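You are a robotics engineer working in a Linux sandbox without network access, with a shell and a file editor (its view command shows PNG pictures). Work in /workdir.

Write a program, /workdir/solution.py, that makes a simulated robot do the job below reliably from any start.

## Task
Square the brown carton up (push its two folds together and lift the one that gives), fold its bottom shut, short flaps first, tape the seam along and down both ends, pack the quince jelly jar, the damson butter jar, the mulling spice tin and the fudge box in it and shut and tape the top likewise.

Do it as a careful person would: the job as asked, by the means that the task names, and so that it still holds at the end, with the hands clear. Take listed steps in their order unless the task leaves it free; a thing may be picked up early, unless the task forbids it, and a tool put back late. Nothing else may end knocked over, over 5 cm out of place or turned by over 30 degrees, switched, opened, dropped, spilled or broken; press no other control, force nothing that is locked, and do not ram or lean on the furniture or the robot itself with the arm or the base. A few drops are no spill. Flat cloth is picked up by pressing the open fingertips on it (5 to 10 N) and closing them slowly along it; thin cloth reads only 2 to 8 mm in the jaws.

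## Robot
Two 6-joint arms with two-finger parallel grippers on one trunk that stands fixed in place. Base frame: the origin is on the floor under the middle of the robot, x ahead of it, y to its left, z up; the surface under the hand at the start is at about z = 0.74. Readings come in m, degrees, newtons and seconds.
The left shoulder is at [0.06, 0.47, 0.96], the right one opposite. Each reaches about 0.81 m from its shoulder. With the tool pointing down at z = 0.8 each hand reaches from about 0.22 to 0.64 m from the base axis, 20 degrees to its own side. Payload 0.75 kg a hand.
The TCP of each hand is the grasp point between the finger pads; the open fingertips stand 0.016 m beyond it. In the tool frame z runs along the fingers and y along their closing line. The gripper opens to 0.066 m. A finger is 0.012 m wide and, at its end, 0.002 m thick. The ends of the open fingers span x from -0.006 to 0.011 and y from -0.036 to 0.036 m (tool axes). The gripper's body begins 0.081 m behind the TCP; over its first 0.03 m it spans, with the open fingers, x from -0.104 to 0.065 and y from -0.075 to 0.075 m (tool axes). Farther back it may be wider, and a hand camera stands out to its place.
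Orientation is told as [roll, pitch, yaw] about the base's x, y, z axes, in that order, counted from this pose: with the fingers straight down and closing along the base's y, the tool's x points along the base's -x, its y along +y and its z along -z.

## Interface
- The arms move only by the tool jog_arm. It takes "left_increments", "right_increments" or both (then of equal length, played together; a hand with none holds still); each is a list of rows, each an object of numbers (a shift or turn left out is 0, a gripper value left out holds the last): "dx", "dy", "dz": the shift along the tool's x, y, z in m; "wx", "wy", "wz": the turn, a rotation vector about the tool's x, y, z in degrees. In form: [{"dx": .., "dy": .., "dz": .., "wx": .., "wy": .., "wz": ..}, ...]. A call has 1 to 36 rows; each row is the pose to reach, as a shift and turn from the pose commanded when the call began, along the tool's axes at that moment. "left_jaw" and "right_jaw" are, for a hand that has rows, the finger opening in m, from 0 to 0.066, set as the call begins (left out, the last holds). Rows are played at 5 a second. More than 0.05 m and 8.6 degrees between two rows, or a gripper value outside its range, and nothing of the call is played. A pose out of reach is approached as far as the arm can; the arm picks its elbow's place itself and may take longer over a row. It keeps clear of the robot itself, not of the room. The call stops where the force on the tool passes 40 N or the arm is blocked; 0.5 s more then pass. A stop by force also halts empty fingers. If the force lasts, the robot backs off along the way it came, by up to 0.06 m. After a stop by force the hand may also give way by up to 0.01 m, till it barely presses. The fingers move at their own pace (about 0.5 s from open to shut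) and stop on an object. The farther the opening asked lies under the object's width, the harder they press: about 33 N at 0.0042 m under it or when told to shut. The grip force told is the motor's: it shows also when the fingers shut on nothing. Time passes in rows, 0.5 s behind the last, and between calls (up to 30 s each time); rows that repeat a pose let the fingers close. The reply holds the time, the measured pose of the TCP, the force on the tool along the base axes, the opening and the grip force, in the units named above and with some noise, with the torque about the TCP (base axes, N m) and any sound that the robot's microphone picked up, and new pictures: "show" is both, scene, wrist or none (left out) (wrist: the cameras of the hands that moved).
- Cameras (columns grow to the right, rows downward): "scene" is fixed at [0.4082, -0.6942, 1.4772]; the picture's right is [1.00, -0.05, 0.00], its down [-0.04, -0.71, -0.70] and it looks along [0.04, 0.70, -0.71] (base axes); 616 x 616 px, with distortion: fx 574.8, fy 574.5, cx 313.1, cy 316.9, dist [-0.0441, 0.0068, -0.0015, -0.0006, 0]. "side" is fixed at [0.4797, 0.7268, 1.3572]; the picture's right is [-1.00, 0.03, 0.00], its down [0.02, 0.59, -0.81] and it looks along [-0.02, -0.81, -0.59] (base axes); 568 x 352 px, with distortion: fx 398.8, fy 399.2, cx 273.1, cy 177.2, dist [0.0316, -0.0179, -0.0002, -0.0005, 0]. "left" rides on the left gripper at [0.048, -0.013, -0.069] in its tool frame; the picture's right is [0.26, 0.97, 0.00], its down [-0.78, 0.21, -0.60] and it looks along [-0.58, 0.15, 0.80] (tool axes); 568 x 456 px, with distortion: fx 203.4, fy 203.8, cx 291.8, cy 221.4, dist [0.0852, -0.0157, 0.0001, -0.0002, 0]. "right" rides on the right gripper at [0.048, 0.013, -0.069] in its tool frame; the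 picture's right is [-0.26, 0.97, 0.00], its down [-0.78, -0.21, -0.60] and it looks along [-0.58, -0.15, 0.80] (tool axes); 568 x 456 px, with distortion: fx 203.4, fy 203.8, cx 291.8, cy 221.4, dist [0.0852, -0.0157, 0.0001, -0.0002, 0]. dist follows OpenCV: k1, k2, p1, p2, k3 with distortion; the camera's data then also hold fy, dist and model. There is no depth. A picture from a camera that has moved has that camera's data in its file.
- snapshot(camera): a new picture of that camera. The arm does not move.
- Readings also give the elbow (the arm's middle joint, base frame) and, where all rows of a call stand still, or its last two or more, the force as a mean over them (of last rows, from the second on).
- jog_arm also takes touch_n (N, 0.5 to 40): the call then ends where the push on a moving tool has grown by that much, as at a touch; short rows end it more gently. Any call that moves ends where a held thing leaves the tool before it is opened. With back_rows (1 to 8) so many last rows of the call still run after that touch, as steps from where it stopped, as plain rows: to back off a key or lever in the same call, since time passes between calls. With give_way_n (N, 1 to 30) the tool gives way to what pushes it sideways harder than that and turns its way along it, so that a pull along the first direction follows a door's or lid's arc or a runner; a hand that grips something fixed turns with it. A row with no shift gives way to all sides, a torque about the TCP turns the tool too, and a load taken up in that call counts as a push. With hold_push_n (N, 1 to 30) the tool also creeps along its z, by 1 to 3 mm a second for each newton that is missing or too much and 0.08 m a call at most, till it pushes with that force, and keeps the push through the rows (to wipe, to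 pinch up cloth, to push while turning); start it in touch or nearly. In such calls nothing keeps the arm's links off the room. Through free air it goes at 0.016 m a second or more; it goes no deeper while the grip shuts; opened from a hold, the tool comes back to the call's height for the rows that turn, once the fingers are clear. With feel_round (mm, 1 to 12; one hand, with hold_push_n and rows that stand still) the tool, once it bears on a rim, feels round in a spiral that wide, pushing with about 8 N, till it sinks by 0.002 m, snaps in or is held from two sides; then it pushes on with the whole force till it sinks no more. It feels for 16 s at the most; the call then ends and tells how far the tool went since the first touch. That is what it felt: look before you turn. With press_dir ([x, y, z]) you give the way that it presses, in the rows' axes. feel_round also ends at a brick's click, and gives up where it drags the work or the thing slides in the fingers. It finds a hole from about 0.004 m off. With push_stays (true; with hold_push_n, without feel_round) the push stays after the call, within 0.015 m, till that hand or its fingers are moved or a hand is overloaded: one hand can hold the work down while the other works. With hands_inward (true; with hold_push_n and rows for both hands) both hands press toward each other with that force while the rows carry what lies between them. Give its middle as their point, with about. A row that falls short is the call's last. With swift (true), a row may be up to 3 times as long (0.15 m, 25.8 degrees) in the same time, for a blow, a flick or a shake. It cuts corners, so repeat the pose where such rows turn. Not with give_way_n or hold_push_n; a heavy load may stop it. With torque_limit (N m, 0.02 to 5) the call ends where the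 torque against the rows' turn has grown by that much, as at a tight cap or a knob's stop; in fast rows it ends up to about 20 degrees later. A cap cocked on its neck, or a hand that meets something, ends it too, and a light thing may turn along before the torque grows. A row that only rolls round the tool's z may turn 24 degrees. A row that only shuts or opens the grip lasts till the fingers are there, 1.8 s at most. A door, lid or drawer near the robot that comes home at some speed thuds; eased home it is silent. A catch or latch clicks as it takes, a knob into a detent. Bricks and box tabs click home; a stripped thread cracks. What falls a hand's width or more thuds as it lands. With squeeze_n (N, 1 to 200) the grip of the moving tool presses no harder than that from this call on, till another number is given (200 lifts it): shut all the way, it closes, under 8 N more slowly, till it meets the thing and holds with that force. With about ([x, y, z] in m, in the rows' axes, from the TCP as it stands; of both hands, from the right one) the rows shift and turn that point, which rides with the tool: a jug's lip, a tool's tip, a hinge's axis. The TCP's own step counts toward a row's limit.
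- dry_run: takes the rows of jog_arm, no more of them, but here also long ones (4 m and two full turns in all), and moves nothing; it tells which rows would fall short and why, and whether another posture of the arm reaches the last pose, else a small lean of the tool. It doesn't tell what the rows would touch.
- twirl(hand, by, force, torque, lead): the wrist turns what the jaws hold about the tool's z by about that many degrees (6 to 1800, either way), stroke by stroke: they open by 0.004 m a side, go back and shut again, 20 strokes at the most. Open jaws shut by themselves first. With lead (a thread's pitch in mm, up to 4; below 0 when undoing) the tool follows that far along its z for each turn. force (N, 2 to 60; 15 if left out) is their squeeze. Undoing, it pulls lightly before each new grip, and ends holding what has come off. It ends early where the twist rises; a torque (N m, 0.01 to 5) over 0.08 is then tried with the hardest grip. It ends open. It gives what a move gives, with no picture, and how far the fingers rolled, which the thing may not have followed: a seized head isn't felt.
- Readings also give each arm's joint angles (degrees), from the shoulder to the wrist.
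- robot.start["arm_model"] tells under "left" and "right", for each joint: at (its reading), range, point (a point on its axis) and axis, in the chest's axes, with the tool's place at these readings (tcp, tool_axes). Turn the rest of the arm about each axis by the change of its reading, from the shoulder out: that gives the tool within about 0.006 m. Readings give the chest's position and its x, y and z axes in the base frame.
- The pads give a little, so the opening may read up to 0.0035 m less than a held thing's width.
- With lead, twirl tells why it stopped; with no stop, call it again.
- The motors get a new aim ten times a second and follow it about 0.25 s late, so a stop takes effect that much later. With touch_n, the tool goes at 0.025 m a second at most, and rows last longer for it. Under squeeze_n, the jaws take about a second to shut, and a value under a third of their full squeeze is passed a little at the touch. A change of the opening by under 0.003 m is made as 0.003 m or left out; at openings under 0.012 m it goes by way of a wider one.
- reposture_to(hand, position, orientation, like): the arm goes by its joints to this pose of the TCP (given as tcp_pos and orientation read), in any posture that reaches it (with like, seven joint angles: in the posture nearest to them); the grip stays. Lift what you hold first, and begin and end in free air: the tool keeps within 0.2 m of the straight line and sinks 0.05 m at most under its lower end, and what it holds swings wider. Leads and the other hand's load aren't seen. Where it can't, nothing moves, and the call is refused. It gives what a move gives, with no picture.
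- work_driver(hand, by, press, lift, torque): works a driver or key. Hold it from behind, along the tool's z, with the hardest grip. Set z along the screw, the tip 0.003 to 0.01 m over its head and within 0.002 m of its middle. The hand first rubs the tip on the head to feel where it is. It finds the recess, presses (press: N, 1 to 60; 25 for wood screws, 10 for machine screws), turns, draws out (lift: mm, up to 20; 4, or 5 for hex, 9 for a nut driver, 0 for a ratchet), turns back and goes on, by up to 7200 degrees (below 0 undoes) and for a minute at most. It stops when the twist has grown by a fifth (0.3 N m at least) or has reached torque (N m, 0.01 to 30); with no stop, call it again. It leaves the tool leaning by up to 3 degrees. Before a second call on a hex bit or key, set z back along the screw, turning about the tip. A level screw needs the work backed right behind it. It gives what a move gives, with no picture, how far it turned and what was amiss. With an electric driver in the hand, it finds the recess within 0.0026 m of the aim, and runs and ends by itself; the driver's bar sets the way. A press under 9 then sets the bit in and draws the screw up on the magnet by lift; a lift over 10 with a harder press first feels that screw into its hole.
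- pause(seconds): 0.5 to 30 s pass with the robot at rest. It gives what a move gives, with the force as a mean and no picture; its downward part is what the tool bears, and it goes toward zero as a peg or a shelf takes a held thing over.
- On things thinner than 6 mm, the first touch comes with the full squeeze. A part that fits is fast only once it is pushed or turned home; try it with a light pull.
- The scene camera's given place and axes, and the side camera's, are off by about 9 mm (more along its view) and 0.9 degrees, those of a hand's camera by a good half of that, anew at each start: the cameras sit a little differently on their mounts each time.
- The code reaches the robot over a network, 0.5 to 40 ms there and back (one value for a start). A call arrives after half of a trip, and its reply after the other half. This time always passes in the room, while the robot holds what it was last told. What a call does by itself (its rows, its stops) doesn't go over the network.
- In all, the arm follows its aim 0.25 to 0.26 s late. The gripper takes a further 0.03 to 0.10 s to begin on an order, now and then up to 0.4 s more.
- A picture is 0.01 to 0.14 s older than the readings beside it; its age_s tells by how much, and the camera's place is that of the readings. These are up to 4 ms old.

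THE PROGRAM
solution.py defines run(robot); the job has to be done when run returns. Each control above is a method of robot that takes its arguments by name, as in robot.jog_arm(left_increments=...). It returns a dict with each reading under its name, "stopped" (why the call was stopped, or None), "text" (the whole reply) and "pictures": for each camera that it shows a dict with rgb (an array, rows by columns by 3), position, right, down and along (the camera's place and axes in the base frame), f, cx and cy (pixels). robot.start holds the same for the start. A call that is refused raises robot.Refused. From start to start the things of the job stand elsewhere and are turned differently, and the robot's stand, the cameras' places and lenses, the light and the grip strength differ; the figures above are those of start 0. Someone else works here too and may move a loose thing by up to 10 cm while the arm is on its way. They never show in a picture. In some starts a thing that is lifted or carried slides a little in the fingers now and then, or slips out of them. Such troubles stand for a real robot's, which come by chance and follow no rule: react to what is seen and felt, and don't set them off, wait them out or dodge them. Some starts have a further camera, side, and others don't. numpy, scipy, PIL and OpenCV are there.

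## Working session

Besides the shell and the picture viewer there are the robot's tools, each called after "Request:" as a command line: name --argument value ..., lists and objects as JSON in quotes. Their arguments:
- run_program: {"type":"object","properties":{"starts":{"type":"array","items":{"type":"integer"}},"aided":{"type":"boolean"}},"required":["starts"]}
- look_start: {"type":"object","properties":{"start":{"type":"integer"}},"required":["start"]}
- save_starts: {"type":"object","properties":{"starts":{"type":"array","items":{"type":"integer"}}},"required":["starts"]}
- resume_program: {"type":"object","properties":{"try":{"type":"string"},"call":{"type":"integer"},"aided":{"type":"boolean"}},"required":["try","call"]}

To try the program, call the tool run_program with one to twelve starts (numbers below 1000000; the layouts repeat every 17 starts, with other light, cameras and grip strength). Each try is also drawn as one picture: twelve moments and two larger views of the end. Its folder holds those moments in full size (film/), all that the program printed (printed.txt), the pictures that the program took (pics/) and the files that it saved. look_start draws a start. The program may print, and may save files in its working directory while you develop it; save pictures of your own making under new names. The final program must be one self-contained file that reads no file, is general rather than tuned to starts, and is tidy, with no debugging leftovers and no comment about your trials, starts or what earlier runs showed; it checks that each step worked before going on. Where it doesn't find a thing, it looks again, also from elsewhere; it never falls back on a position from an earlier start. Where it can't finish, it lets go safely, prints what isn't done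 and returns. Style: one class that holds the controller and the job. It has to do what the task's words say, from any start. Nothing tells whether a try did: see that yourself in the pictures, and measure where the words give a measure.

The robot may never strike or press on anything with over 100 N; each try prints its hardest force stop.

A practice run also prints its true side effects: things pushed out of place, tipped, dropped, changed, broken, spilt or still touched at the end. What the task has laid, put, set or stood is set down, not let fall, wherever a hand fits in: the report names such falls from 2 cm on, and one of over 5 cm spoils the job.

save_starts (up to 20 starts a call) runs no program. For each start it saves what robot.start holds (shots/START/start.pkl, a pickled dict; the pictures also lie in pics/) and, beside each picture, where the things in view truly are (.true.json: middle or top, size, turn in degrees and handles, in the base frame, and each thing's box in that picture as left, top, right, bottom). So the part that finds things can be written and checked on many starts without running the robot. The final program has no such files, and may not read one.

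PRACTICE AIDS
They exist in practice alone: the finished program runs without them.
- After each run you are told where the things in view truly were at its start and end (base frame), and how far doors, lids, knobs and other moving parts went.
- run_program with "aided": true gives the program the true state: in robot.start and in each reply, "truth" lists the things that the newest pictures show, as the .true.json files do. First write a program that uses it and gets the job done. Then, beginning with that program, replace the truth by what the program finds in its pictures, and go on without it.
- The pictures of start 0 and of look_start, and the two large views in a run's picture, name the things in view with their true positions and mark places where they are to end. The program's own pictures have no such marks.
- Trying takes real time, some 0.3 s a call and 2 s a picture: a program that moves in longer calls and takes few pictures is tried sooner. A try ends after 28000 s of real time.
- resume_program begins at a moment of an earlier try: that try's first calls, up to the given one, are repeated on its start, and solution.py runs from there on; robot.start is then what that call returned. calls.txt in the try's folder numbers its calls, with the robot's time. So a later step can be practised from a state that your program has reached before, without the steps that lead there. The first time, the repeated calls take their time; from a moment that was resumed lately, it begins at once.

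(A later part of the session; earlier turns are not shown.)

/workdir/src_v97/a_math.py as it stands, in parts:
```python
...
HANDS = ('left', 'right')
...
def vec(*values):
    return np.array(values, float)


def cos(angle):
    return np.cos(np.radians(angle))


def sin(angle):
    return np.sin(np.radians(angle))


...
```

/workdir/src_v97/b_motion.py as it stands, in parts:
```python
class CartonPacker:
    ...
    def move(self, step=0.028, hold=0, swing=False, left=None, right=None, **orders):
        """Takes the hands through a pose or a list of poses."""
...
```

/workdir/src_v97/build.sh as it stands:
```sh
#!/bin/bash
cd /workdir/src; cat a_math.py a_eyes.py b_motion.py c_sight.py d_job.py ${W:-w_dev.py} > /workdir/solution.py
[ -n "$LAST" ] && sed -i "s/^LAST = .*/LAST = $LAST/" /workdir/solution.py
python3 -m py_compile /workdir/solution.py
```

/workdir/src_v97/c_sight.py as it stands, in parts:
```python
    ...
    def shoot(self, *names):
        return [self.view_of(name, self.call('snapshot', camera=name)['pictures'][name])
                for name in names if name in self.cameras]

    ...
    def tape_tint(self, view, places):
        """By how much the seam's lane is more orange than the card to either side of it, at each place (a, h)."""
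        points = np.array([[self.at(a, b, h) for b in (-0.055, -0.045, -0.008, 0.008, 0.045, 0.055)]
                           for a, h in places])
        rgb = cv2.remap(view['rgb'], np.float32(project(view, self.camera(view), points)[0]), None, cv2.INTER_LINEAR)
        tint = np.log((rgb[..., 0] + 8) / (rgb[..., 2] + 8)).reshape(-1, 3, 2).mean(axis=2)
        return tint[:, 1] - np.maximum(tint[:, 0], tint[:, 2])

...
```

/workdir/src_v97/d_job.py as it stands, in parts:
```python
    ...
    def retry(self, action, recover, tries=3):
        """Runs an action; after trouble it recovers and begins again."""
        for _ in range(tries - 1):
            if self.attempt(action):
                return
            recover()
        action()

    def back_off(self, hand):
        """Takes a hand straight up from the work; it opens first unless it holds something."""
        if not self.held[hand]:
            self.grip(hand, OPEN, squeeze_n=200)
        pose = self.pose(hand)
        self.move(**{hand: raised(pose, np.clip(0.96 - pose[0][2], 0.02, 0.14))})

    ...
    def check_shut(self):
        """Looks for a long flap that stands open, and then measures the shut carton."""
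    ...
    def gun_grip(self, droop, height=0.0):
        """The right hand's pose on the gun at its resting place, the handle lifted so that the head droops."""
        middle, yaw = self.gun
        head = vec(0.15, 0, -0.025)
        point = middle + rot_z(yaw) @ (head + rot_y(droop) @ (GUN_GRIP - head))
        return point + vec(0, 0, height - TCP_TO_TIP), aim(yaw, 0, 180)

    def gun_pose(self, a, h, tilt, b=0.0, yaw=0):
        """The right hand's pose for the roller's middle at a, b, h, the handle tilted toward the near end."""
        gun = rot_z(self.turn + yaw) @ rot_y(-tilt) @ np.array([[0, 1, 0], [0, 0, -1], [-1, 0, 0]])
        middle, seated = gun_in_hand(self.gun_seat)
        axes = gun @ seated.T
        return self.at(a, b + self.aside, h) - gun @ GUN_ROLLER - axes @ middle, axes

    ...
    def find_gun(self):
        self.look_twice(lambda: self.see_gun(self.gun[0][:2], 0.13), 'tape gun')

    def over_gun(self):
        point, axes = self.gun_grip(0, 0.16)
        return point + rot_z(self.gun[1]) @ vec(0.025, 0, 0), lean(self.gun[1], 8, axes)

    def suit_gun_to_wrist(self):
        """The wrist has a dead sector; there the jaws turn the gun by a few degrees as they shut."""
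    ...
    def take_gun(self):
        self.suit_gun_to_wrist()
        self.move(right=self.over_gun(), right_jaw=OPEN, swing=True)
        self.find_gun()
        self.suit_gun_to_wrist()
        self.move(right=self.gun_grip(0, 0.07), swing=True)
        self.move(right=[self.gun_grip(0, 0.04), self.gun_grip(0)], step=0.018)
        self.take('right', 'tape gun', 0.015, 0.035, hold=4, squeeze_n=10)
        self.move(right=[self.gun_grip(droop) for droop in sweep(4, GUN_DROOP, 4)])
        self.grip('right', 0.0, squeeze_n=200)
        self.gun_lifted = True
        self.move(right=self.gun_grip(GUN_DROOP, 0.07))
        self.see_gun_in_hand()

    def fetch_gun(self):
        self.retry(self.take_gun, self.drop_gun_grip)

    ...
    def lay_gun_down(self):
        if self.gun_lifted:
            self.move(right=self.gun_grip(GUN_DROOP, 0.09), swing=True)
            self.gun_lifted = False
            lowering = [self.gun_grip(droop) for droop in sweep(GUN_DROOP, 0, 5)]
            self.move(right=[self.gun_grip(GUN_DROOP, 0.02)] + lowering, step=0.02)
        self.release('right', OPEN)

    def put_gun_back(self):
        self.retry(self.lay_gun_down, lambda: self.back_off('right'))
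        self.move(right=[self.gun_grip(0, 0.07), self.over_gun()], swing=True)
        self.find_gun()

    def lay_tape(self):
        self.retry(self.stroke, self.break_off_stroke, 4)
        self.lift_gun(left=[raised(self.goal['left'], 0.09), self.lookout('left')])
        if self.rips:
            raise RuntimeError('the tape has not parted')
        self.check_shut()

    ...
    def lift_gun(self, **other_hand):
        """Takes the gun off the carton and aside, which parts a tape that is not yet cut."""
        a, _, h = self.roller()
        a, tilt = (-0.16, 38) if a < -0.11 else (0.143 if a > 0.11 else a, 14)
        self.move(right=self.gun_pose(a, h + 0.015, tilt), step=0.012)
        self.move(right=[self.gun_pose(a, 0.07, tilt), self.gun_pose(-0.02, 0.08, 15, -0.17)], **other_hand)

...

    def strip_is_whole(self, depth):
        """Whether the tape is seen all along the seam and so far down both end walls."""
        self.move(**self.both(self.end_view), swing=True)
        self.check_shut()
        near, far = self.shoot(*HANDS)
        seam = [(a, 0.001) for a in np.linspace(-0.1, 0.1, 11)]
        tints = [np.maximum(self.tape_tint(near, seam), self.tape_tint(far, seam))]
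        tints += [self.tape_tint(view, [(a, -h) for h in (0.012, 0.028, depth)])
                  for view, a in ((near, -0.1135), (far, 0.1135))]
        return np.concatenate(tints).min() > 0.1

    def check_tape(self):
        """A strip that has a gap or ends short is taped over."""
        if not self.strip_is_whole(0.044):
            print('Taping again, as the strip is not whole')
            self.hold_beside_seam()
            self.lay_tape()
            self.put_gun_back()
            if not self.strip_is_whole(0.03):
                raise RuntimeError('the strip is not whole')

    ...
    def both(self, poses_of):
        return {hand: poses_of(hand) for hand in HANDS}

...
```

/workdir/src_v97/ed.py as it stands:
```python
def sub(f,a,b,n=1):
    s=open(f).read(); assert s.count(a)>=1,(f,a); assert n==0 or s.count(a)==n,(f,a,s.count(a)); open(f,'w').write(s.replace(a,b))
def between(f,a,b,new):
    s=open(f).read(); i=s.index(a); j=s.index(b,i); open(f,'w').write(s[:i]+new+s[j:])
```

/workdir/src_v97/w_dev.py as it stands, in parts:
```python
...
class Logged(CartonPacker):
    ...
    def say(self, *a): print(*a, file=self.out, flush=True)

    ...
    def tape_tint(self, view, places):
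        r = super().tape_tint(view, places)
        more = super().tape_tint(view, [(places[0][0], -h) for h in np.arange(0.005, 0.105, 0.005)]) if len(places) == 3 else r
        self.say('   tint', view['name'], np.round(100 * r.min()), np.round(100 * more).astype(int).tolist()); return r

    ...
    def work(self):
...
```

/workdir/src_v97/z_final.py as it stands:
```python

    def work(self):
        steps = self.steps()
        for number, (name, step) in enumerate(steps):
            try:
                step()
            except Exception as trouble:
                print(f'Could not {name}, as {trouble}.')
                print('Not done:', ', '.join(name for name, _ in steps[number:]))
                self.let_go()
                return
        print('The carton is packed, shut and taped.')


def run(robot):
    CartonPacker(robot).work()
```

View /tmp/m.png

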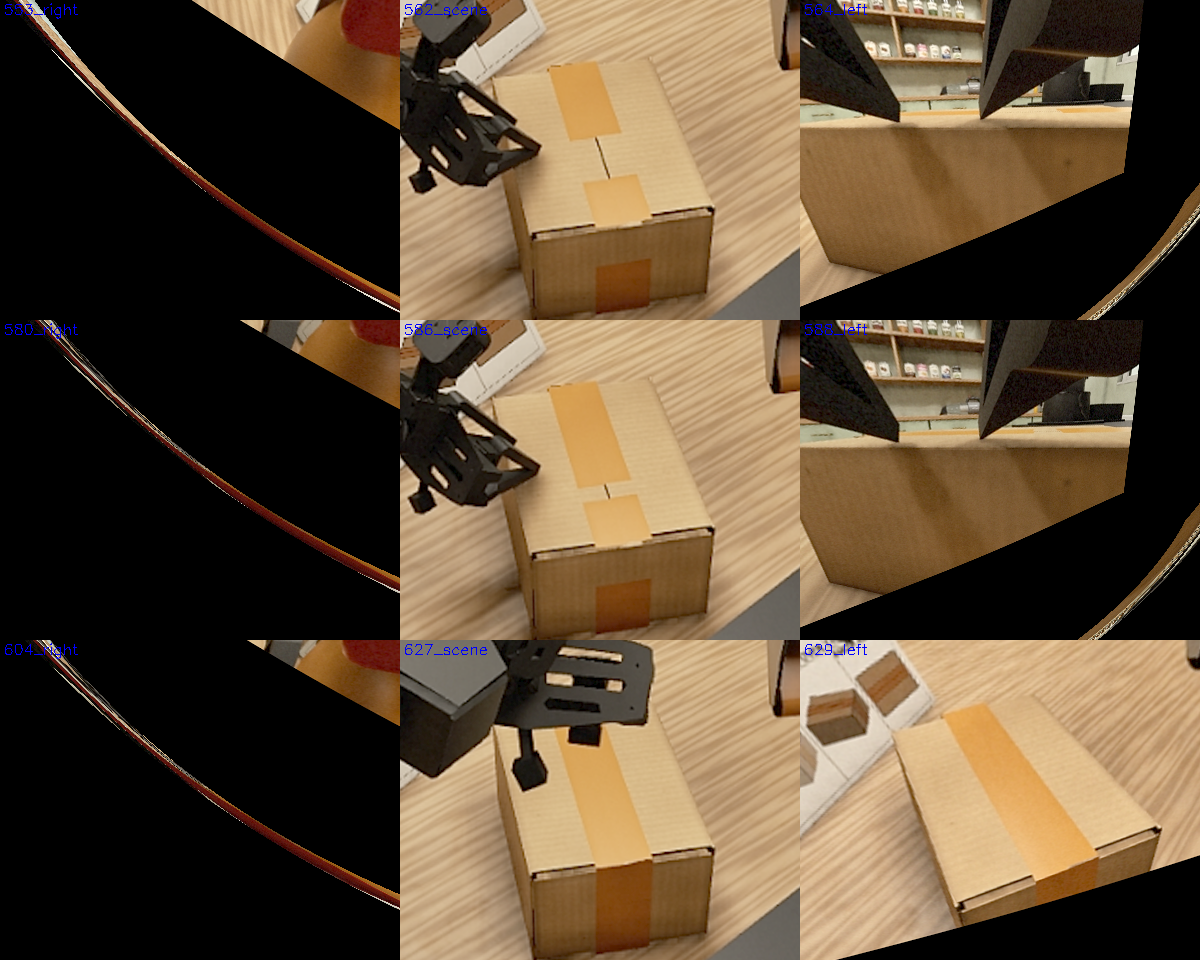

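```bash
cd /workdir/src; grep -n "JOINT_RANGE\|^GUN_" a_math.py | head; sed -n 44,60p b_motion.py; cat ed.py; sed -n 1,19p b_motion.py | grep -n gun; grep -n "self.gun\b" *.py | grep -v "^x_" | cut -c1-150; sed -n 66,85p d_job.py; sed -n 123,150p w_dev.py
```

```text
23:JOINT_RANGE = np.array([[-175, 175], [-104, 70], [2, 178], [-175, 175], [-105, 126], [-175, 175]])
45:GUN_MIDDLE_HEIGHT = TABLE + 0.029
46:GUN_GRIP = np.array([-0.05, -0.0165, -0.006])
47:GUN_ROLLER = np.array([0.1415, -0.05, 0.0])
48:GUN_DROOP = 48
49:GUN_SEAT = np.array([0.006, 0.001, 0.0035, 0, 0, 0])
51:GUN_WEIGHT_CENTRE = np.array([0.06, -0.02, 0.04])
153:    return joints if np.all(np.abs(joints - np.clip(joints, *JOINT_RANGE.T)) <= JOINT_SLACK) else None

    def pose(self, hand):
        """The pose as read, put right by what the cameras have told of the joints' errors."""
        return corrected(hand, self.read_joints(hand), self.state[JOINTS[hand]], self.read_pose(hand))

    def lag(self, hand):
        """How far the fingertips are held off their goal."""
        return self.pose(hand)[0] - self.goal[hand][0]

    def width(self, hand):
        return self.reading[hand + '_grip_width']

    def reach(self, hand, pose, near):
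        joints = inverse(hand, pose, near)
        if joints is None:
            raise RuntimeError(f'a place is out of the {hand} arm\'s reach')
        return joints
def sub(f,a,b,n=1):
    s=open(f).read(); assert s.count(a)>=1,(f,a); assert n==0 or s.count(a)==n,(f,a,s.count(a)); open(f,'w').write(s.replace(a,b))
def between(f,a,b,new):
    s=open(f).read(); i=s.index(a); j=s.index(b,i); open(f,'w').write(s[:i]+new+s[j:])
17:        self.gun_lifted = False
c_sight.py:11:        self.goods, self.board, self.gun, self.gun_seat = {}, None, None, GUN_SEAT
c_sight.py:330:            self.gun = vec(*place, GUN_MIDDLE_HEIGHT), yaw
d_job.py:91:        least = 0.15 + 0.263 - (self.centre - self.gun[0][:2]) @ rot_z(self.turn)[:2, 1]
d_job.py:433:        middle, yaw = self.gun
d_job.py:451:        self.look_twice(lambda: self.see_gun(self.gun[0][:2], 0.13), 'tape gun')
d_job.py:455:        return point + rot_z(self.gun[1]) @ vec(0.025, 0, 0), lean(self.gun[1], 8, axes)
d_job.py:459:        middle, yaw = self.gun
d_job.py:464:        self.gun = grip - rot_z(yaw) @ GUN_GRIP, yaw
d_job.py:693:        least, most = self.gun[0][1] + 0.33, self.nearest_goods() - 0.34
    def survey(self):
        first = [self.view_of(name, self.robot.start['pictures'][name]) for name in self.cameras]
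        self.move(left=(vec(0.34, 0.14, 1.04), aim(0, 14)), right=(vec(0.34, -0.4, 1.04), aim(0, 14)), swing=True)
        for hand in HANDS:
            self.repose(hand, self.goal[hand])
        second = self.shoot(*CAMERAS)
        for hand in HANDS:
            self.calibrate_mount([view for view in first + second if view['name'] == hand])
        self.centre = vec(0.42, -0.14)
        if not (self.see_carton(0.015, 4, 0.5, first, search=True)
                and self.see_carton(0.004, 1, 0.5, second, still=True)):
            self.find_carton(shift=0.02, shear=0.5)
        self.move(left=(self.flat(-0.06, 0.32, 1.02), aim(0, 18)), right=(self.flat(-0.02, -0.38, 1.02), aim(0, 20)))
        self.look_twice(lambda: self.see_goods([view for view in first + second if view['name'] != 'right']), 'goods')
        self.look_twice(lambda: self.see_gun(self.flat(0.05, -0.39, 0)[:2], 0.2), 'tape gun')
        self.board, ahead = self.middle_of_goods(), self.centre[0]
        self.bottom_place = vec(max(0.36, ahead - 0.085), -0.108), -22
        self.turning_x = max(0.335, ahead - 0.1)
        self.top_place = vec(max(0.385, ahead - 0.08), -0.13), -31

    def extra(self):
        s = ''
        if self.gun_lifted and self.T.get('red tape gun', {}).get('tilt', 0) > 65:
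            r = true_roller(self.T, self.centre, self.turn, self.rim, self.pose('right')[1] @ gun_in_hand(self.gun_seat)[1])
            if r: s += f" roller{np.round(r[0]*1000).astype(int)}/{np.round((self.roller()-r[0])*1000).astype(int)} l{r[1]:.0f} k{r[2]}"
        elif self.T.get('red tape gun', {}).get('tilt', 0) > 1: t = self.T['red tape gun']; s += f" G{t['centre']} y{t['yaw']} t{t['tilt']}"
        for k, n in TRUE_NAME.items():
            t = self.T.get(n)
            if t and (t['foot_top_z'][0] > .7495 or t['tilt'] > 1): s += f" {k[:3]}{np.round(np.array(t['centre'])*1000).astype(int)}t{t['tilt']}"
        return s

    def work(self):
        S = {}; steps = self.steps()
        try:
            for i in range(self.first, min(len(steps), LAST + 1)):
                self.first = i
                if self.n:
                    S[self.key(self.reading)] = pickle.loads(pickle.dumps({k: v for k, v in self.__dict__.items() if k not in self.KEEP}))
                    pickle.dump(S, open('states.pkl', 'wb'))
                self.say(f'=== {i} {steps[i][0]} call={self.n} t={self.reading["time"]} W={time.time()-self.began:.0f}')
                steps[i][1]()
            self.say('=== END', self.reading['time'])
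            if INSPECT and i == 18 and 'Fake' not in str(self.robot): self.inspect()
        except Exception:
            self.say('=== FAILED', traceback.format_exc()[-900:])
            if 'Fake' in str(self.robot): raise
            for c in self.robot.start['pictures']: self.call('snapshot', camera=c)
            self.let_go()
```

```bash
cd /workdir/src; python3 - <<'E'
from ed import *
sub('b_motion.py',"        self.gun_lifted = False\n","        self.gun_lifted, self.gun_home = False, None\n")
sub('d_job.py',"""        self.gun_lifted = True
""","""        self.gun_lifted, self.gun_home = True, self.gun_home or self.gun
""")
between('d_job.py',"    def put_gun_back(self):","    def lay_tape(self):",'''    def beside_carton(self):
        return self.gun_pose(-0.02, 0.08, 15, -0.17)

    def gun_is_astray(self):
        (middle, yaw), (home, home_yaw) = self.gun, self.gun_home
        return np.linalg.norm(middle - home) > 0.03 or cos(yaw - home_yaw) < cos(15)

    def put_gun_back(self):
        """Lays the gun where it was taken from; if it comes to lie elsewhere, it is taken again."""
        def lay_and_look():
            if not self.gun_lifted and self.gun_is_astray():
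                self.fetch_gun()
                self.move(right=self.beside_carton(), swing=True)
            self.gun = self.gun_home
            self.lay_gun_down()
            self.move(right=[self.gun_grip(0, 0.07), self.over_gun()], swing=True)
            self.find_gun()
            if self.gun_is_astray():
                raise RuntimeError('the tape gun lies off its place')

        self.retry(lay_and_look, lambda: self.back_off('right'), 4)
        self.gun_home = None

''')
sub('d_job.py',"self.retry(self.stroke, self.break_off_stroke, 4)","self.retry(self.stroke, self.break_off_stroke, 5)")
sub('d_job.py',"self.gun_pose(a, 0.07, tilt), self.gun_pose(-0.02, 0.08, 15, -0.17)]","self.gun_pose(a, 0.07, tilt), self.beside_carton()]")
between('d_job.py',"    def strip_is_whole(self, depth):","    def check_tape(self):",'''    def strip_is_whole(self, depth):
        """Whether the tape is seen all along the seam and, without a gap, so far down both end walls."""
        self.move(**self.both(self.end_view), swing=True)
        self.check_shut()
        near, far = self.shoot(*HANDS)
        seam = [(a, 0.001) for a in np.linspace(-0.1, 0.1, 11)]
        walls = [self.tape_tint(view, [(a, -h) for h in np.linspace(0.012, depth, 17)])
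                 for view, a in ((near, -0.1135), (far, 0.1135))]
        return (np.maximum(self.tape_tint(near, seam), self.tape_tint(far, seam)).min() > 0.1
                and all(tint.min() > max(0.1, 0.55 * np.median(tint)) for tint in walls))

''')
sub('w_dev.py',"if len(places) == 3 else r","if len(places) == 17 else r")
sub('w_dev.py',"np.round(100 * r.min()),","f'{r.min() / np.median(r):.2f}',")
E
cat > x_gun.py <<'E'


class Exp(Watched):
    """Lays the gun off its place before it is put back, and cuts the top strip short once."""

    def put_gun_back(self):
        self.puts = getattr(self, 'puts', 0) + 1
        if self.puts < 3:
            rng = np.random.default_rng(int(self.reading['time'] * 10)); middle, yaw = home = self.gun
            way = rng.uniform(-150, 30) if middle[1] > -0.56 else rng.uniform(0, 180)
            self.gun = middle + 0.06 * vec(cos(way), sin(way), 0), yaw + rng.choice((-1, 1)) * rng.uniform(15, 35)
            self.suit_gun_to_wrist(); self.lay_gun_down(); self.move(right=self.gun_grip(0, 0.1))
            self.say('--- gun home', home, 'laid at', self.gun)
        super().put_gun_back()
        self.say('--- gun back', self.gun, self.T.get('red tape gun', {}).get('centre'), self.T.get('red tape gun', {}).get('yaw'))

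    def steer_roller(self, h, shift=0.0):
        super().steer_roller(max(h, -0.024) if getattr(self, 'puts', 0) == 1 else h, shift)


def run(robot):
    Exp(robot).work()
E
cat a_math.py a_eyes.py b_motion.py c_sight.py d_job.py w_dev.py x_gun.py > ../solution.py; grep -n "^LAST\|^INSPECT\|^FIRST" ../solution.py; python3 -m py_compile ../solution.py; grep -n "^def cos\|^def sin" -A2 a_math.py
```

```text
2227:LAST = 99
2228:INSPECT = False
65:def cos(angle):
66-    return np.cos(np.radians(angle))
67-
--
69:def sin(angle):
70-    return np.sin(np.radians(angle))
71-
```

Request:
run_program --starts '[548,550,551,553,555,562]' --aided true

```text
start 548: the program ran to its end; ended at 862 s after 685 calls; force stops 0; side effects: none; picture: runs/100_start548/film.png
truly, at the start (base frame, m): brown carton middle [0.37, -0.04, 0.742], turned -90.0 degrees; quince jelly jar middle [0.446, 0.358, 0.784], turned -79.0 degrees; brown carton inside top [0.325, -0.04, 0.818], turned -90.0 degrees; damson butter jar middle [0.453, 0.268, 0.784], turned -79.0 degrees; mulling spice tin middle [0.347, 0.35, 0.773], turned -93.0 degrees; fudge box middle [0.354, 0.26, 0.766], turned -82.0 degrees; brown carton left wall middle [0.37, -0.005, 0.748], turned to 2.0 degrees (shut 90.0, open 0.0); brown carton left bottom flap middle [0.285, -0.005, 0.748], turned to 0.0 degrees (shut 90.0, open 0.0); brown carton front bottom flap middle [0.281, -0.04, 0.742], turned to 0.0 degrees (shut 90.0, open 0.0); brown carton left top flap middle [0.455, -0.005, 0.748], turned to 0.0 degrees (shut 90.0, open 0.0); brown carton front top flap middle [0.459, -0.04, 0.742], turned to 0.0 degrees (shut 90.0, open 0.0); brown carton back wall middle [0.37, -0.19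, 0.751], turned to 178.0 degrees (shut 90.0, open 0.0); brown carton back bottom flap middle [0.281, -0.19, 0.751], turned to 0.0 degrees (shut 90.0, open 0.0); brown carton back top flap middle [0.459, -0.19, 0.751], turned to 0.0 degrees (shut 90.0, open 0.0); preserves board middle [0.4, 0.309, 0.744], turned -85.0 degrees; carton leaflet middle [0.696, -0.008, 0.873], turned -107.0 degrees
truly, at the end (base frame, m): brown carton middle [0.343, -0.217, 0.792], turned 145.0 degrees; red tape gun middle [0.44, -0.455, 0.769], turned 17.0 degrees; brown carton left top flap middle [0.446, -0.195, 0.839], turned to 90.0 degrees (shut 90.0, open 0.0); brown carton right top flap middle [0.326, -0.11, 0.839], turned to 90.0 degrees (shut 90.0, open 0.0); brown carton right wall middle [0.294, -0.089, 0.792], turned to 88.9 degrees (shut 90.0, open 0.0); brown carton left wall middle [0.478, -0.217, 0.792], turned to 88.9 degrees (shut 90.0, open 0.0); brown carton front top flap middle [0.365, -0.185, 0.843], turned to 90.2 degrees (shut 90.0, open 0.0); brown carton back top flap middle [0.407, -0.12, 0.843], turned to 90.3 degrees (shut 90.0, open 0.0); brown carton back wall middle [0.429, -0.089, 0.792], turned to 91.1 degrees (shut 90.0, open 0.0); preserves board middle [0.4, 0.309, 0.744], turned -85.0 degrees; carton leaflet middle [0.696, -0.008, 0.873], turned -107.0 degrees
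truly, parts that move: brown carton left wall turns from 90 (shut) to 0 (open) degrees: 2 at the start, 2 to 135 on the way, 88.9 at the end; brown carton left bottom flap turns from 90 (shut) to 0 (open) degrees: 0 at the start, 0 to 104.5 on the way, 89.7 at the end; brown carton front bottom flap turns from 90 (shut) to 0 (open) degrees: 0 at the start, -5.1 to 90.3 on the way, 90 at the end; brown carton left top flap turns from 90 (shut) to 0 (open) degrees: 0 at the start, -2.1 to 101.5 on the way, 90 at the end; brown carton front top flap turns from 90 (shut) to 0 (open) degrees: 0 at the start, -112.5 to 90.3 on the way, 90.2 at the end; brown carton back wall turns from 90 (shut) to 0 (open) degrees: 178 at the start, 45 to 178 on the way, 91.1 at the end; brown carton back bottom flap turns from 90 (shut) to 0 (open) degrees: 0 at the start, -1.5 to 90.3 on the way, 90 at the end; brown carton back top flap turns from 90 (shut) to 0 (open) degrees: 0 at the start, -107 to 90.3 on the way, 90.3 at the end
Trying again, as the fudge box slipped out of the fingers
Trying again, as the fudge box slipped out of the fingers
Trying again, as the tape gun slipped out of the fingers
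Taping again, as the strip is not whole

start 550: the program ran to its end; ended at 773 s after 617 calls; force stops 0; side effects: none; picture: runs/100_start550/film.png
truly, at the start (base frame, m): brown carton middle [0.37, -0.14, 0.742], turned -90.0 degrees; quince jelly jar middle [0.354, 0.187, 0.784], turned -173.0 degrees; brown carton inside top [0.325, -0.14, 0.818], turned -90.0 degrees; damson butter jar middle [0.264, 0.185, 0.784], turned -173.0 degrees; mulling spice tin middle [0.352, 0.287, 0.773], turned 173.0 degrees; fudge box middle [0.262, 0.285, 0.766], turned -176.0 degrees; brown carton left wall middle [0.37, -0.105, 0.748], turned to 2.0 degrees (shut 90.0, open 0.0); brown carton left bottom flap middle [0.285, -0.105, 0.748], turned to 0.0 degrees (shut 90.0, open 0.0); brown carton front bottom flap middle [0.281, -0.14, 0.742], turned to 0.0 degrees (shut 90.0, open 0.0); brown carton left top flap middle [0.455, -0.105, 0.748], turned to 0.0 degrees (shut 90.0, open 0.0); brown carton front top flap middle [0.459, -0.14, 0.742], turned to 0.0 degrees (shut 90.0, open 0.0); brown carton back wall middle [0.37, -0.29, 0.751], turned to 178.0 degrees (shut 90.0, open 0.0); brown carton back bottom flap middle [0.281, -0.29, 0.751], turned to 0.0 degrees (shut 90.0, open 0.0); brown carton back top flap middle [0.459, -0.29, 0.751], turned to 0.0 degrees (shut 90.0, open 0.0); brown carton right wall middle [0.37, -0.325, 0.744], turned to 2.0 degrees (shut 90.0, open 0.0); brown carton right bottom flap middle [0.285, -0.325, 0.744], turned to -0.0 degrees (shut 90.0, open 0.0)
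truly, at the end (base frame, m): brown carton middle [0.346, -0.218, 0.792], turned 147.0 degrees; brown carton right top flap middle [0.325, -0.112, 0.839], turned to 90.0 degrees (shut 90.0, open 0.0); red tape gun middle [0.471, -0.558, 0.769], turned -24.0 degrees; brown carton left top flap middle [0.448, -0.193, 0.839], turned to 90.0 degrees (shut 90.0, open 0.0); preserves board middle [0.308, 0.236, 0.744], turned -179.0 degrees; brown carton right wall middle [0.293, -0.092, 0.792], turned to 88.8 degrees (shut 90.0, open 0.0); brown carton back top flap middle [0.406, -0.119, 0.843], turned to 90.3 degrees (shut 90.0, open 0.0); brown carton left wall middle [0.481, -0.213, 0.792], turned to 88.8 degrees (shut 90.0, open 0.0); brown carton front top flap middle [0.367, -0.186, 0.843], turned to 90.0 degrees (shut 90.0, open 0.0); brown carton back wall middle [0.427, -0.087, 0.792], turned to 91.2 degrees (shut 90.0, open 0.0); carton leaflet middle [0.7, -0.109, 0.873], turned -77.0 degrees
truly, parts that move: brown carton left wall turns from 90 (shut) to 0 (open) degrees: 2 at the start, 2 to 135 on the way, 88.8 at the end; brown carton left bottom flap turns from 90 (shut) to 0 (open) degrees: 0 at the start, 0 to 106.8 on the way, 89.7 at the end; brown carton front bottom flap turns from 90 (shut) to 0 (open) degrees: 0 at the start, -5.2 to 90.3 on the way, 90 at the end; brown carton left top flap turns from 90 (shut) to 0 (open) degrees: 0 at the start, -1.9 to 101.6 on the way, 90 at the end; brown carton front top flap turns from 90 (shut) to 0 (open) degrees: 0 at the start, -113.5 to 90.3 on the way, 90 at the end; brown carton back wall turns from 90 (shut) to 0 (open) degrees: 178 at the start, 45 to 178 on the way, 91.2 at the end; brown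 carton back bottom flap turns from 90 (shut) to 0 (open) degrees: 0 at the start, -1.5 to 90.3 on the way, 89.9 at the end; brown carton back top flap turns from 90 (shut) to 0 (open) degrees: 0 at the start, -107.1 to 90.3 on the way, 90.3 at the end
Taping again, as the strip is not whole

start 551: the program ran to its end; ended at 778 s after 623 calls; force stops 0; side effects: none; picture: runs/100_start551/film.png
truly, at the start (base frame, m): brown carton middle [0.47, -0.09, 0.742], turned -90.0 degrees; quince jelly jar middle [0.573, 0.348, 0.784], turned -101.0 degrees; brown carton inside top [0.425, -0.09, 0.818], turned -90.0 degrees; damson butter jar middle [0.547, 0.262, 0.784], turned -101.0 degrees; mulling spice tin middle [0.477, 0.377, 0.773], turned -115.0 degrees; fudge box middle [0.452, 0.29, 0.766], turned -104.0 degrees; brown carton left bottom flap middle [0.385, -0.055, 0.748], turned to 0.0 degrees (shut 90.0, open 0.0); brown carton front bottom flap middle [0.381, -0.09, 0.742], turned to 0.0 degrees (shut 90.0, open 0.0); brown carton left wall middle [0.47, -0.055, 0.748], turned to 2.0 degrees (shut 90.0, open 0.0); brown carton back bottom flap middle [0.381, -0.24, 0.751], turned to 0.0 degrees (shut 90.0, open 0.0); preserves board middle [0.512, 0.319, 0.744], turned -107.0 degrees; brown carton back wall middle [0.47, -0.24, 0.751], turned to 178.0 degrees (shut 90.0, open 0.0); brown carton left top flap middle [0.555, -0.055, 0.748], turned to 0.0 degrees (shut 90.0, open 0.0); brown carton right bottom flap middle [0.385, -0.275, 0.744], turned to -0.0 degrees (shut 90.0, open 0.0); brown carton front top flap middle [0.559, -0.09, 0.742], turned to 0.0 degrees (shut 90.0, open 0.0); brown carton right wall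 middle [0.47, -0.275, 0.744], turned to 2.0 degrees (shut 90.0, open 0.0)
truly, at the end (base frame, m): brown carton middle [0.352, -0.182, 0.792], turned 147.0 degrees; red tape gun middle [0.511, -0.442, 0.769], turned -12.0 degrees; brown carton left top flap middle [0.454, -0.157, 0.839], turned to 89.9 degrees (shut 90.0, open 0.0); brown carton right top flap middle [0.331, -0.076, 0.839], turned to 89.9 degrees (shut 90.0, open 0.0); brown carton left wall middle [0.487, -0.177, 0.792], turned to 88.8 degrees (shut 90.0, open 0.0); brown carton right wall middle [0.299, -0.056, 0.792], turned to 88.8 degrees (shut 90.0, open 0.0); brown carton front top flap middle [0.373, -0.15, 0.843], turned to 90.1 degrees (shut 90.0, open 0.0); brown carton back top flap middle [0.413, -0.083, 0.843], turned to 90.2 degrees (shut 90.0, open 0.0); brown carton back wall middle [0.433, -0.051, 0.792], turned to 91.2 degrees (shut 90.0, open 0.0); brown carton front bottom flap middle [0.373, -0.15, 0.742], turned to 90.0 degrees (shut 90.0, open 0.0); preserves board middle [0.512, 0.319, 0.744], turned -107.0 degrees
truly, parts that move: brown carton left bottom flap turns from 90 (shut) to 0 (open) degrees: 0 at the start, 0 to 105.6 on the way, 89.7 at the end; brown carton front bottom flap turns from 90 (shut) to 0 (open) degrees: 0 at the start, -4.2 to 90.3 on the way, 90 at the end; brown carton left wall turns from 90 (shut) to 0 (open) degrees: 2 at the start, 2 to 135 on the way, 88.8 at the end; brown carton back bottom flap turns from 90 (shut) to 0 (open) degrees: 0 at the start, -1.5 to 90.3 on the way, 89.9 at the end; brown carton back wall turns from 90 (shut) to 0 (open) degrees: 178 at the start, 45 to 178 on the way, 91.2 at the end; brown carton left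 top flap turns from 90 (shut) to 0 (open) degrees: 0 at the start, -1.8 to 101.4 on the way, 89.9 at the end; brown carton right bottom flap turns from 90 (shut) to 0 (open) degrees: -0 at the start, -0 to 105.2 on the way, 89.7 at the end; brown carton front top flap turns from 90 (shut) to 0 (open) degrees: 0 at the start, -110.8 to 90.3 on the way, 90.1 at the end
Taping again, as the strip is not whole
Trying again, as the tape gun slipped out of the fingers

start 553: the program ran to its end; ended at 892 s after 684 calls; force stops 0; side effects: none; picture: runs/100_start553/film.png
truly, at the start (base frame, m): brown carton middle [0.37, -0.19, 0.742], turned -90.0 degrees; quince jelly jar middle [0.327, 0.146, 0.784], turned 99.0 degrees; brown carton inside top [0.325, -0.19, 0.818], turned -90.0 degrees; damson butter jar middle [0.322, 0.236, 0.784], turned 99.0 degrees; mulling spice tin middle [0.427, 0.152, 0.773], turned 85.0 degrees; fudge box middle [0.422, 0.242, 0.766], turned 96.0 degrees; preserves board middle [0.375, 0.194, 0.744], turned 93.0 degrees; brown carton left bottom flap middle [0.285, -0.155, 0.748], turned to 0.0 degrees (shut 90.0, open 0.0); brown carton left wall middle [0.37, -0.155, 0.748], turned to 2.0 degrees (shut 90.0, open 0.0); brown carton front bottom flap middle [0.281, -0.19, 0.742], turned to 0.0 degrees (shut 90.0, open 0.0); brown carton left top flap middle [0.455, -0.155, 0.748], turned to 0.0 degrees (shut 90.0, open 0.0); brown carton front top flap middle [0.459, -0.19, 0.742], turned to 0.0 degrees (shut 90.0, open 0.0); brown carton back bottom flap middle [0.281, -0.34, 0.751], turned to 0.0 degrees (shut 90.0, open 0.0); brown carton back wall middle [0.37, -0.34, 0.751], turned to 178.0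 degrees (shut 90.0, open 0.0); brown carton back top flap middle [0.459, -0.34, 0.751], turned to 0.0 degrees (shut 90.0, open 0.0)
truly, at the end (base frame, m): brown carton middle [0.346, -0.209, 0.792], turned 145.0 degrees; preserves board middle [0.375, 0.194, 0.744], turned 93.0 degrees; brown carton right top flap middle [0.329, -0.103, 0.839], turned to 90.0 degrees (shut 90.0, open 0.0); brown carton left top flap middle [0.45, -0.187, 0.839], turned to 90.0 degrees (shut 90.0, open 0.0); brown carton right wall middle [0.298, -0.082, 0.792], turned to 89.6 degrees (shut 90.0, open 0.0); brown carton left wall middle [0.482, -0.209, 0.792], turned to 89.6 degrees (shut 90.0, open 0.0); brown carton front top flap middle [0.368, -0.177, 0.843], turned to 90.1 degrees (shut 90.0, open 0.0); brown carton back top flap middle [0.411, -0.113, 0.843], turned to 90.3 degrees (shut 90.0, open 0.0); brown carton back wall middle [0.433, -0.082, 0.792], turned to 90.4 degrees (shut 90.0, open 0.0); red tape gun middle [0.453, -0.632, 0.769], turned 1.0 degrees; carton leaflet middle [0.71, -0.264, 0.873], turned -80.0 degrees
truly, parts that move: brown carton left bottom flap turns from 90 (shut) to 0 (open) degrees: 0 at the start, 0 to 106.6 on the way, 89.7 at the end; brown carton left wall turns from 90 (shut) to 0 (open) degrees: 2 at the start, 2 to 135 on the way, 89.6 at the end; brown carton front bottom flap turns from 90 (shut) to 0 (open) degrees: 0 at the start, -5.7 to 90.3 on the way, 90 at the end; brown carton left top flap turns from 90 (shut) to 0 (open) degrees: 0 at the start, -2.1 to 101.8 on the way, 90 at the end; brown carton front top flap turns from 90 (shut) to 0 (open) degrees: 0 at the start, -111 to 90.3 on the way, 90.1 at the end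; brown carton back bottom flap turns from 90 (shut) to 0 (open) degrees: 0 at the start, -1.5 to 90.3 on the way, 90 at the end; brown carton back wall turns from 90 (shut) to 0 (open) degrees: 178 at the start, 45 to 178 on the way, 90.4 at the end; brown carton back top flap turns from 90 (shut) to 0 (open) degrees: 0 at the start, -109 to 90.3 on the way, 90.3 at the end
Trying again, as the tape gun slipped out of the fingers
Trying again, as the fudge box is no longer under the hand
Taping again, as the strip is not whole

start 555: the program ran to its end; ended at 729 s after 594 calls; force stops 0; side effects: none; picture: runs/100_start555/film.png
truly, at the start (base frame, m): brown carton middle [0.42, -0.04, 0.742], turned -90.0 degrees; quince jelly jar middle [0.421, 0.304, 0.784], turned 176.0 degrees; brown carton inside top [0.375, -0.04, 0.818], turned -90.0 degrees; damson butter jar middle [0.333, 0.32, 0.784], turned 176.0 degrees; mulling spice tin middle [0.439, 0.402, 0.773], turned 162.0 degrees; fudge box middle [0.351, 0.418, 0.766], turned 173.0 degrees; preserves board middle [0.386, 0.361, 0.744], turned 170.0 degrees; brown carton left bottom flap middle [0.335, -0.005, 0.748], turned to 0.0 degrees (shut 90.0, open 0.0); brown carton front bottom flap middle [0.331, -0.04, 0.742], turned to 0.0 degrees (shut 90.0, open 0.0); brown carton left wall middle [0.42, -0.005, 0.748], turned to 2.0 degrees (shut 90.0, open 0.0); brown carton back bottom flap middle [0.331, -0.19, 0.751], turned to 0.0 degrees (shut 90.0, open 0.0); brown carton back wall middle [0.42, -0.19, 0.751], turned to 178.0 degrees (shut 90.0, open 0.0); brown carton right bottom flap middle [0.335, -0.225, 0.744], turned to -0.0 degrees (shut 90.0, open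 0.0); brown carton left top flap middle [0.505, -0.005, 0.748], turned to 0.0 degrees (shut 90.0, open 0.0); brown carton front top flap middle [0.509, -0.04, 0.742], turned to 0.0 degrees (shut 90.0, open 0.0); brown carton right wall middle [0.42, -0.225, 0.744], turned to 2.0 degrees (shut 90.0, open 0.0)
truly, at the end (base frame, m): brown carton middle [0.351, -0.221, 0.792], turned 148.0 degrees; red tape gun middle [0.455, -0.383, 0.769], turned -5.0 degrees; brown carton right top flap middle [0.329, -0.118, 0.839], turned to 90.0 degrees (shut 90.0, open 0.0); brown carton left top flap middle [0.455, -0.195, 0.839], turned to 90.0 degrees (shut 90.0, open 0.0); brown carton right wall middle [0.297, -0.097, 0.792], turned to 90.4 degrees (shut 90.0, open 0.0); brown carton left wall middle [0.487, -0.215, 0.792], turned to 90.4 degrees (shut 90.0, open 0.0); brown carton back top flap middle [0.413, -0.124, 0.843], turned to 90.3 degrees (shut 90.0, open 0.0); brown carton front top flap middle [0.371, -0.189, 0.843], turned to 90.2 degrees (shut 90.0, open 0.0); brown carton back wall middle [0.433, -0.091, 0.792], turned to 89.6 degrees (shut 90.0, open 0.0); preserves board middle [0.386, 0.361, 0.744], turned 170.0 degrees
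truly, parts that move: brown carton left bottom flap turns from 90 (shut) to 0 (open) degrees: 0 at the start, 0 to 105.9 on the way, 89.7 at the end; brown carton front bottom flap turns from 90 (shut) to 0 (open) degrees: 0 at the start, -6 to 90.3 on the way, 90 at the end; brown carton left wall turns from 90 (shut) to 0 (open) degrees: 2 at the start, 2 to 135 on the way, 90.4 at the end; brown carton back bottom flap turns from 90 (shut) to 0 (open) degrees: 0 at the start, -1.5 to 90.3 on the way, 90 at the end; brown carton back wall turns from 90 (shut) to 0 (open) degrees: 178 at the start, 45 to 178 on the way, 89.6 at the end; brown carton right bottom flap turns from 90 (shut) to 0 (open) degrees: -0 at the start, -0 to 107.8 on the way, 89.7 at the end; brown carton left top flap turns from 90 (shut) to 0 (open) degrees: 0 at the start, -2.6 to 106.3 on the way, 90 at the end; brown carton front top flap turns from 90 (shut) to 0 (open) degrees: 0 at the start, -110.8 to 90.3 on the way, 90.2 at the end
Taping again, as the strip is not whole

start 562: the program ran to its end; ended at 794 s after 601 calls; force stops 0; side effects: none; picture: runs/100_start562/film.png
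truly, at the start (base frame, m): brown carton middle [0.42, -0.14, 0.742], turned -90.0 degrees; quince jelly jar middle [0.458, 0.311, 0.784], turned -83.0 degrees; brown carton inside top [0.375, -0.14, 0.818], turned -90.0 degrees; damson butter jar middle [0.459, 0.221, 0.784], turned -83.0 degrees; mulling spice tin middle [0.358, 0.31, 0.773], turned -97.0 degrees; fudge box middle [0.359, 0.22, 0.766], turned -86.0 degrees; preserves board middle [0.409, 0.265, 0.744], turned -89.0 degrees; brown carton left bottom flap middle [0.335, -0.105, 0.748], turned to 0.0 degrees (shut 90.0, open 0.0); brown carton front bottom flap middle [0.331, -0.14, 0.742], turned to 0.0 degrees (shut 90.0, open 0.0); brown carton left wall middle [0.42, -0.105, 0.748], turned to 2.0 degrees (shut 90.0, open 0.0); brown carton back bottom flap middle [0.331, -0.29, 0.751], turned to 0.0 degrees (shut 90.0, open 0.0); brown carton left top flap middle [0.505, -0.105, 0.748], turned to 0.0 degrees (shut 90.0, open 0.0); brown carton front top flap middle [0.509, -0.14, 0.742], turned to 0.0 degrees (shut 90.0, open 0.0); brown carton back wall middle [0.42, -0.29, 0.751], turned to 178.0 degrees (shut 90.0, open 0.0); brown carton right bottom flap middle [0.335, -0.325, 0.744], turned to -0.0 degrees (shut 90.0, open 0.0); brown carton right wall middle [0.42, -0.325, 0.744], turned to 2.0 degrees (shut 90.0, open 0.0)
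truly, at the end (base frame, m): brown carton middle [0.345, -0.217, 0.792], turned 146.0 degrees; brown carton right top flap middle [0.325, -0.11, 0.839], turned to 90.0 degrees (shut 90.0, open 0.0); red tape gun middle [0.482, -0.579, 0.769], turned 22.0 degrees; brown carton left top flap middle [0.447, -0.193, 0.839], turned to 90.0 degrees (shut 90.0, open 0.0); brown carton right wall middle [0.293, -0.09, 0.792], turned to 88.5 degrees (shut 90.0, open 0.0); brown carton left wall middle [0.479, -0.214, 0.792], turned to 88.5 degrees (shut 90.0, open 0.0); brown carton back top flap middle [0.406, -0.119, 0.843], turned to 90.3 degrees (shut 90.0, open 0.0); brown carton front top flap middle [0.366, -0.185, 0.843], turned to 90.2 degrees (shut 90.0, open 0.0); brown carton back wall middle [0.427, -0.087, 0.792], turned to 91.5 degrees (shut 90.0, open 0.0); preserves board middle [0.409, 0.265, 0.744], turned -90.0 degrees; carton leaflet middle [0.757, -0.254, 0.873], turned -90.0 degrees
truly, parts that move: brown carton left bottom flap turns from 90 (shut) to 0 (open) degrees: 0 at the start, 0 to 105.5 on the way, 89.8 at the end; brown carton front bottom flap turns from 90 (shut) to 0 (open) degrees: 0 at the start, -5.3 to 90.3 on the way, 90 at the end; brown carton left wall turns from 90 (shut) to 0 (open) degrees: 2 at the start, 2 to 135 on the way, 88.5 at the end; brown carton back bottom flap turns from 90 (shut) to 0 (open) degrees: 0 at the start, -1.5 to 90.3 on the way, 90 at the end; brown carton left top flap turns from 90 (shut) to 0 (open) degrees: 0 at the start, -2.3 to 102.4 on the way, 90 at the end; brown carton front top flap turns from 90 (shut) to 0 (open) degrees: 0 at the start, -110.4 to 90.3 on the way, 90.2 at the end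; brown carton back wall turns from 90 (shut) to 0 (open) degrees: 178 at the start, 45 to 178 on the way, 91.5 at the end; brown carton right bottom flap turns from 90 (shut) to 0 (open) degrees: -0 at the start, -0 to 108.4 on the way, 89.7 at the end
Taping again, as the strip is not whole
```

```bash
cd /workdir; for d in runs/100_*; do echo "## ${d##*t}"; grep -E "^--- gun|tint (left|right) [-0-9.]+ \[([-0-9]+, ){19}|=== (END|FAILED)|RETRY" $d/out.txt | sed -E 's/array//g; s/np.float64//g; s/([0-9]\.[0-9]{3})[0-9]+/\1/g; s/ +/ /g; s/(tint [a-z]+ [-0-9.]+) .*/\1/' | tr '\n' ';' | cut -c1-1000; echo; done
```

```text
## 548
--- gun home (([ 0.429, -0.460, 0.769 ]), (18.0)) laid at (([ 0.489, -0.457, 0.769 ]), (41.022));--- gun back (([ 0.434, -0.458, 0.769 ]), (18.0)) [0.432, -0.458, 0.769] 17.0; tint left 0.97; tint right 0.97; RETRY the fudge box slipped out of the fingers; RETRY the fudge box slipped out of the fingers;--- gun home (([ 0.433, -0.459, 0.769 ]), (18.0)) laid at (([ 0.387, -0.497, 0.769 ]), (43.650)); RETRY the tape gun slipped out of the fingers;--- gun back (([ 0.437, -0.456, 0.769 ]), (18.0)) [0.434, -0.456, 0.769] 17.0; tint left 0.23; tint right 0.94;--- gun back (([ 0.443, -0.455, 0.769 ]), (18.0)) [0.44, -0.455, 0.769] 17.0; tint left 0.98; tint right 0.94;=== END 861.8;

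## 550
--- gun home (([ 0.459, -0.553, 0.769 ]), (-22.925)) laid at (([ 0.518, -0.546, 0.769 ]), (7.767));--- gun back (([ 0.461, -0.552, 0.769 ]), (-22.5)) [0.457, -0.552, 0.769] -23.0; tint left 0.96; tint right 0.87;--- gun home (([ 0.461, -0.554 , 0.769 ]), (-22.953)) laid at (([ 0.499, -0.600, 0.769 ]), (6.554));--- gun back (([ 0.464, -0.554 , 0.769 ]), (-22.5)) [0.46, -0.553, 0.769] -23.0; tint left 0.27; tint right 0.88;--- gun back (([ 0.473, -0.559, 0.769 ]), (-24.0)) [0.471, -0.558, 0.769] -24.0; tint left 0.93; tint right 0.97;=== END 772.1;

## 551
--- gun home (([ 0.498, -0.434, 0.769 ]), (-10.5)) laid at (([ 0.555, -0.415, 0.769 ]), (14.058));--- gun back (([ 0.499, -0.435, 0.769 ]), (-10.5)) [0.498, -0.438, 0.769] -12.0; tint left 0.89; tint right 0.92;--- gun home (([ 0.499, -0.435, 0.769 ]), (-10.5)) laid at (([ 0.487, -0.494, 0.769 ]), (17.115));--- gun back (([ 0.506, -0.436, 0.769 ]), (-10.5)) [0.504, -0.439, 0.769] -12.0; tint left 0.27; tint right 0.98; RETRY the tape gun slipped out of the fingers;--- gun back (([ 0.512, -0.439, 0.769 ]), (-12.0)) [0.511, -0.442, 0.769] -12.0; tint left 0.92; tint right 0.99;=== END 773.2;

## 553
 RETRY the tape gun slipped out of the fingers;--- gun home (([ 0.436 , -0.635, 0.769 ]), (0.0)) laid at (([ 0.387, -0.600, 0.769 ]), (-15.225));--- gun back (([ 0.438 , -0.635, 0.769 ]), (0.0)) [0.435, -0.633, 0.769] 0.0; tint left 0.94; tint right 0.96; RETRY the fudge box is no longer under the hand;--- gun home (([ 0.436 , -0.637, 0.769 ]), (0.0)) laid at (([ 0.397, -0.591, 0.769 ]), (33.231));--- gun back (([ 0.444 , -0.636, 0.769 ]), (1.5)) [0.442, -0.633, 0.769] 0.0; tint left 0.26; tint right 0.94;--- gun back (([ 0.454 , -0.635, 0.769 ]), (1.5)) [0.453, -0.632, 0.769] 1.0; tint left 0.95; tint right 0.93;=== END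 891.1;

## 555
--- gun home (([ 0.444, -0.385, 0.769 ]), (-6.0)) laid at (([ 0.498 , -0.359, 0.769 ]), (-28.650));--- gun back (([ 0.445, -0.386, 0.769 ]), (-6.0)) [0.447, -0.383, 0.769] -6.0; tint left 0.90; tint right 0.95;--- gun home (([ 0.444, -0.386, 0.769 ]), (-6.0)) laid at (([ 0.503, -0.382, 0.769 ]), (-38.318));--- gun back (([ 0.447, -0.385, 0.769 ]), (-4.5)) [0.448, -0.384, 0.769] -6.0; tint left 0.27; tint right 0.96;--- gun back (([ 0.453, -0.384, 0.769 ]), (-4.5)) [0.455, -0.383, 0.769] -5.0; tint left 0.97; tint right 0.98;=== END 728.4;

## 562
--- gun home (([ 0.478, -0.572, 0.769 ]), (22.5)) laid at (([ 0.418, -0.566, 0.769 ]), (-1.804));--- gun back (([ 0.480, -0.573, 0.769 ]), (22.5)) [0.472, -0.58, 0.769] 22.0; tint left 0.93; tint right 0.95;--- gun home (([ 0.478, -0.574, 0.769 ]), (22.5)) laid at (([ 0.536, -0.560, 0.769 ]), (-3.694));--- gun back (([ 0.484, -0.574, 0.769 ]), (22.5)) [0.478, -0.579, 0.769] 21.0; tint left 0.24; tint right 0.94;--- gun back (([ 0.488, -0.574, 0.769 ]), (24.0)) [0.482, -0.579, 0.769] 22.0; tint left 0.91; tint right 0.93;=== END 793.2;
```

```bash
cd /workdir/src; python3 - <<'E'
from ed import *
sub('d_job.py',"""        self.gun_lifted, self.gun_home = True, self.gun_home or self.gun
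""","""        self.gun_lifted = True
""")
sub('d_job.py',"""0.015, 0.035, hold=4, squeeze_n=10)
""","""0.015, 0.035, hold=4, squeeze_n=10)
        self.gun_home = self.gun_home or self.gun
""")
E
W=z_final.py bash build.sh; python3 unused.py; cp ../solution.py ../dev/final_v101.py; rm -rf ../src_v101; cp -r ../src ../src_v101; diff ../dev/final_v97.py ../solution.py; grep -c "^class " ../solution.py
```

```text
method __init__
func run
2005 lines; over 130: 0 over 120: 0 120
463c463
<         self.gun_lifted = False
---
>         self.gun_lifted, self.gun_home = False, None
1472a1473
>         self.gun_home = self.gun_home or self.gun
1496a1498,1504
>     def beside_carton(self):
>         return self.gun_pose(-0.02, 0.08, 15, -0.17)
> 
>     def gun_is_astray(self):
>         (middle, yaw), (home, home_yaw) = self.gun, self.gun_home
>         return np.linalg.norm(middle - home) > 0.03 or cos(yaw - home_yaw) < cos(15)
> 
1498,1500c1506,1519
<         self.retry(self.lay_gun_down, lambda: self.back_off('right'))
<         self.move(right=[self.gun_grip(0, 0.07), self.over_gun()], swing=True)
<         self.find_gun()
---
>         """Lays the gun where it was taken from; if it comes to lie elsewhere, it is taken again."""
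>         def lay_and_look():
>             if not self.gun_lifted and self.gun_is_astray():
>                 self.fetch_gun()
>                 self.move(right=self.beside_carton(), swing=True)
>             self.gun = self.gun_home
>             self.lay_gun_down()
>             self.move(right=[self.gun_grip(0, 0.07), self.over_gun()], swing=True)
>             self.find_gun()
>             if self.gun_is_astray():
>                 raise RuntimeError('the tape gun lies off its place')
> 
>         self.retry(lay_and_look, lambda: self.back_off('right'), 4)
>         self.gun_home = None
1503c1522
<         self.retry(self.stroke, self.break_off_stroke, 4)
---
>         self.retry(self.stroke, self.break_off_stroke, 5)
1525c1544
<         self.move(right=[self.gun_pose(a, 0.07, tilt), self.gun_pose(-0.02, 0.08, 15, -0.17)], **other_hand)
---
>         self.move(right=[self.gun_pose(a, 0.07, tilt), self.beside_carton()], **other_hand)
1626c1645
<         """Whether the tape is seen all along the seam and so far down both end walls."""
---
>         """Whether the tape is seen all along the seam and, without a gap, so far down both end walls."""
1631,1634c1650,1653
<         tints = [np.maximum(self.tape_tint(near, seam), self.tape_tint(far, seam))]
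<         tints += [self.tape_tint(view, [(a, -h) for h in (0.012, 0.028, depth)])
<                   for view, a in ((near, -0.1135), (far, 0.1135))]
<         return np.concatenate(tints).min() > 0.1
---
>         walls = [self.tape_tint(view, [(a, -h) for h in np.linspace(0.012, depth, 17)])
>                  for view, a in ((near, -0.1135), (far, 0.1135))]
>         return (np.maximum(self.tape_tint(near, seam), self.tape_tint(far, seam)).min() > 0.1
>                 and all(tint.min() > max(0.1, 0.55 * np.median(tint)) for tint in walls))
1
```

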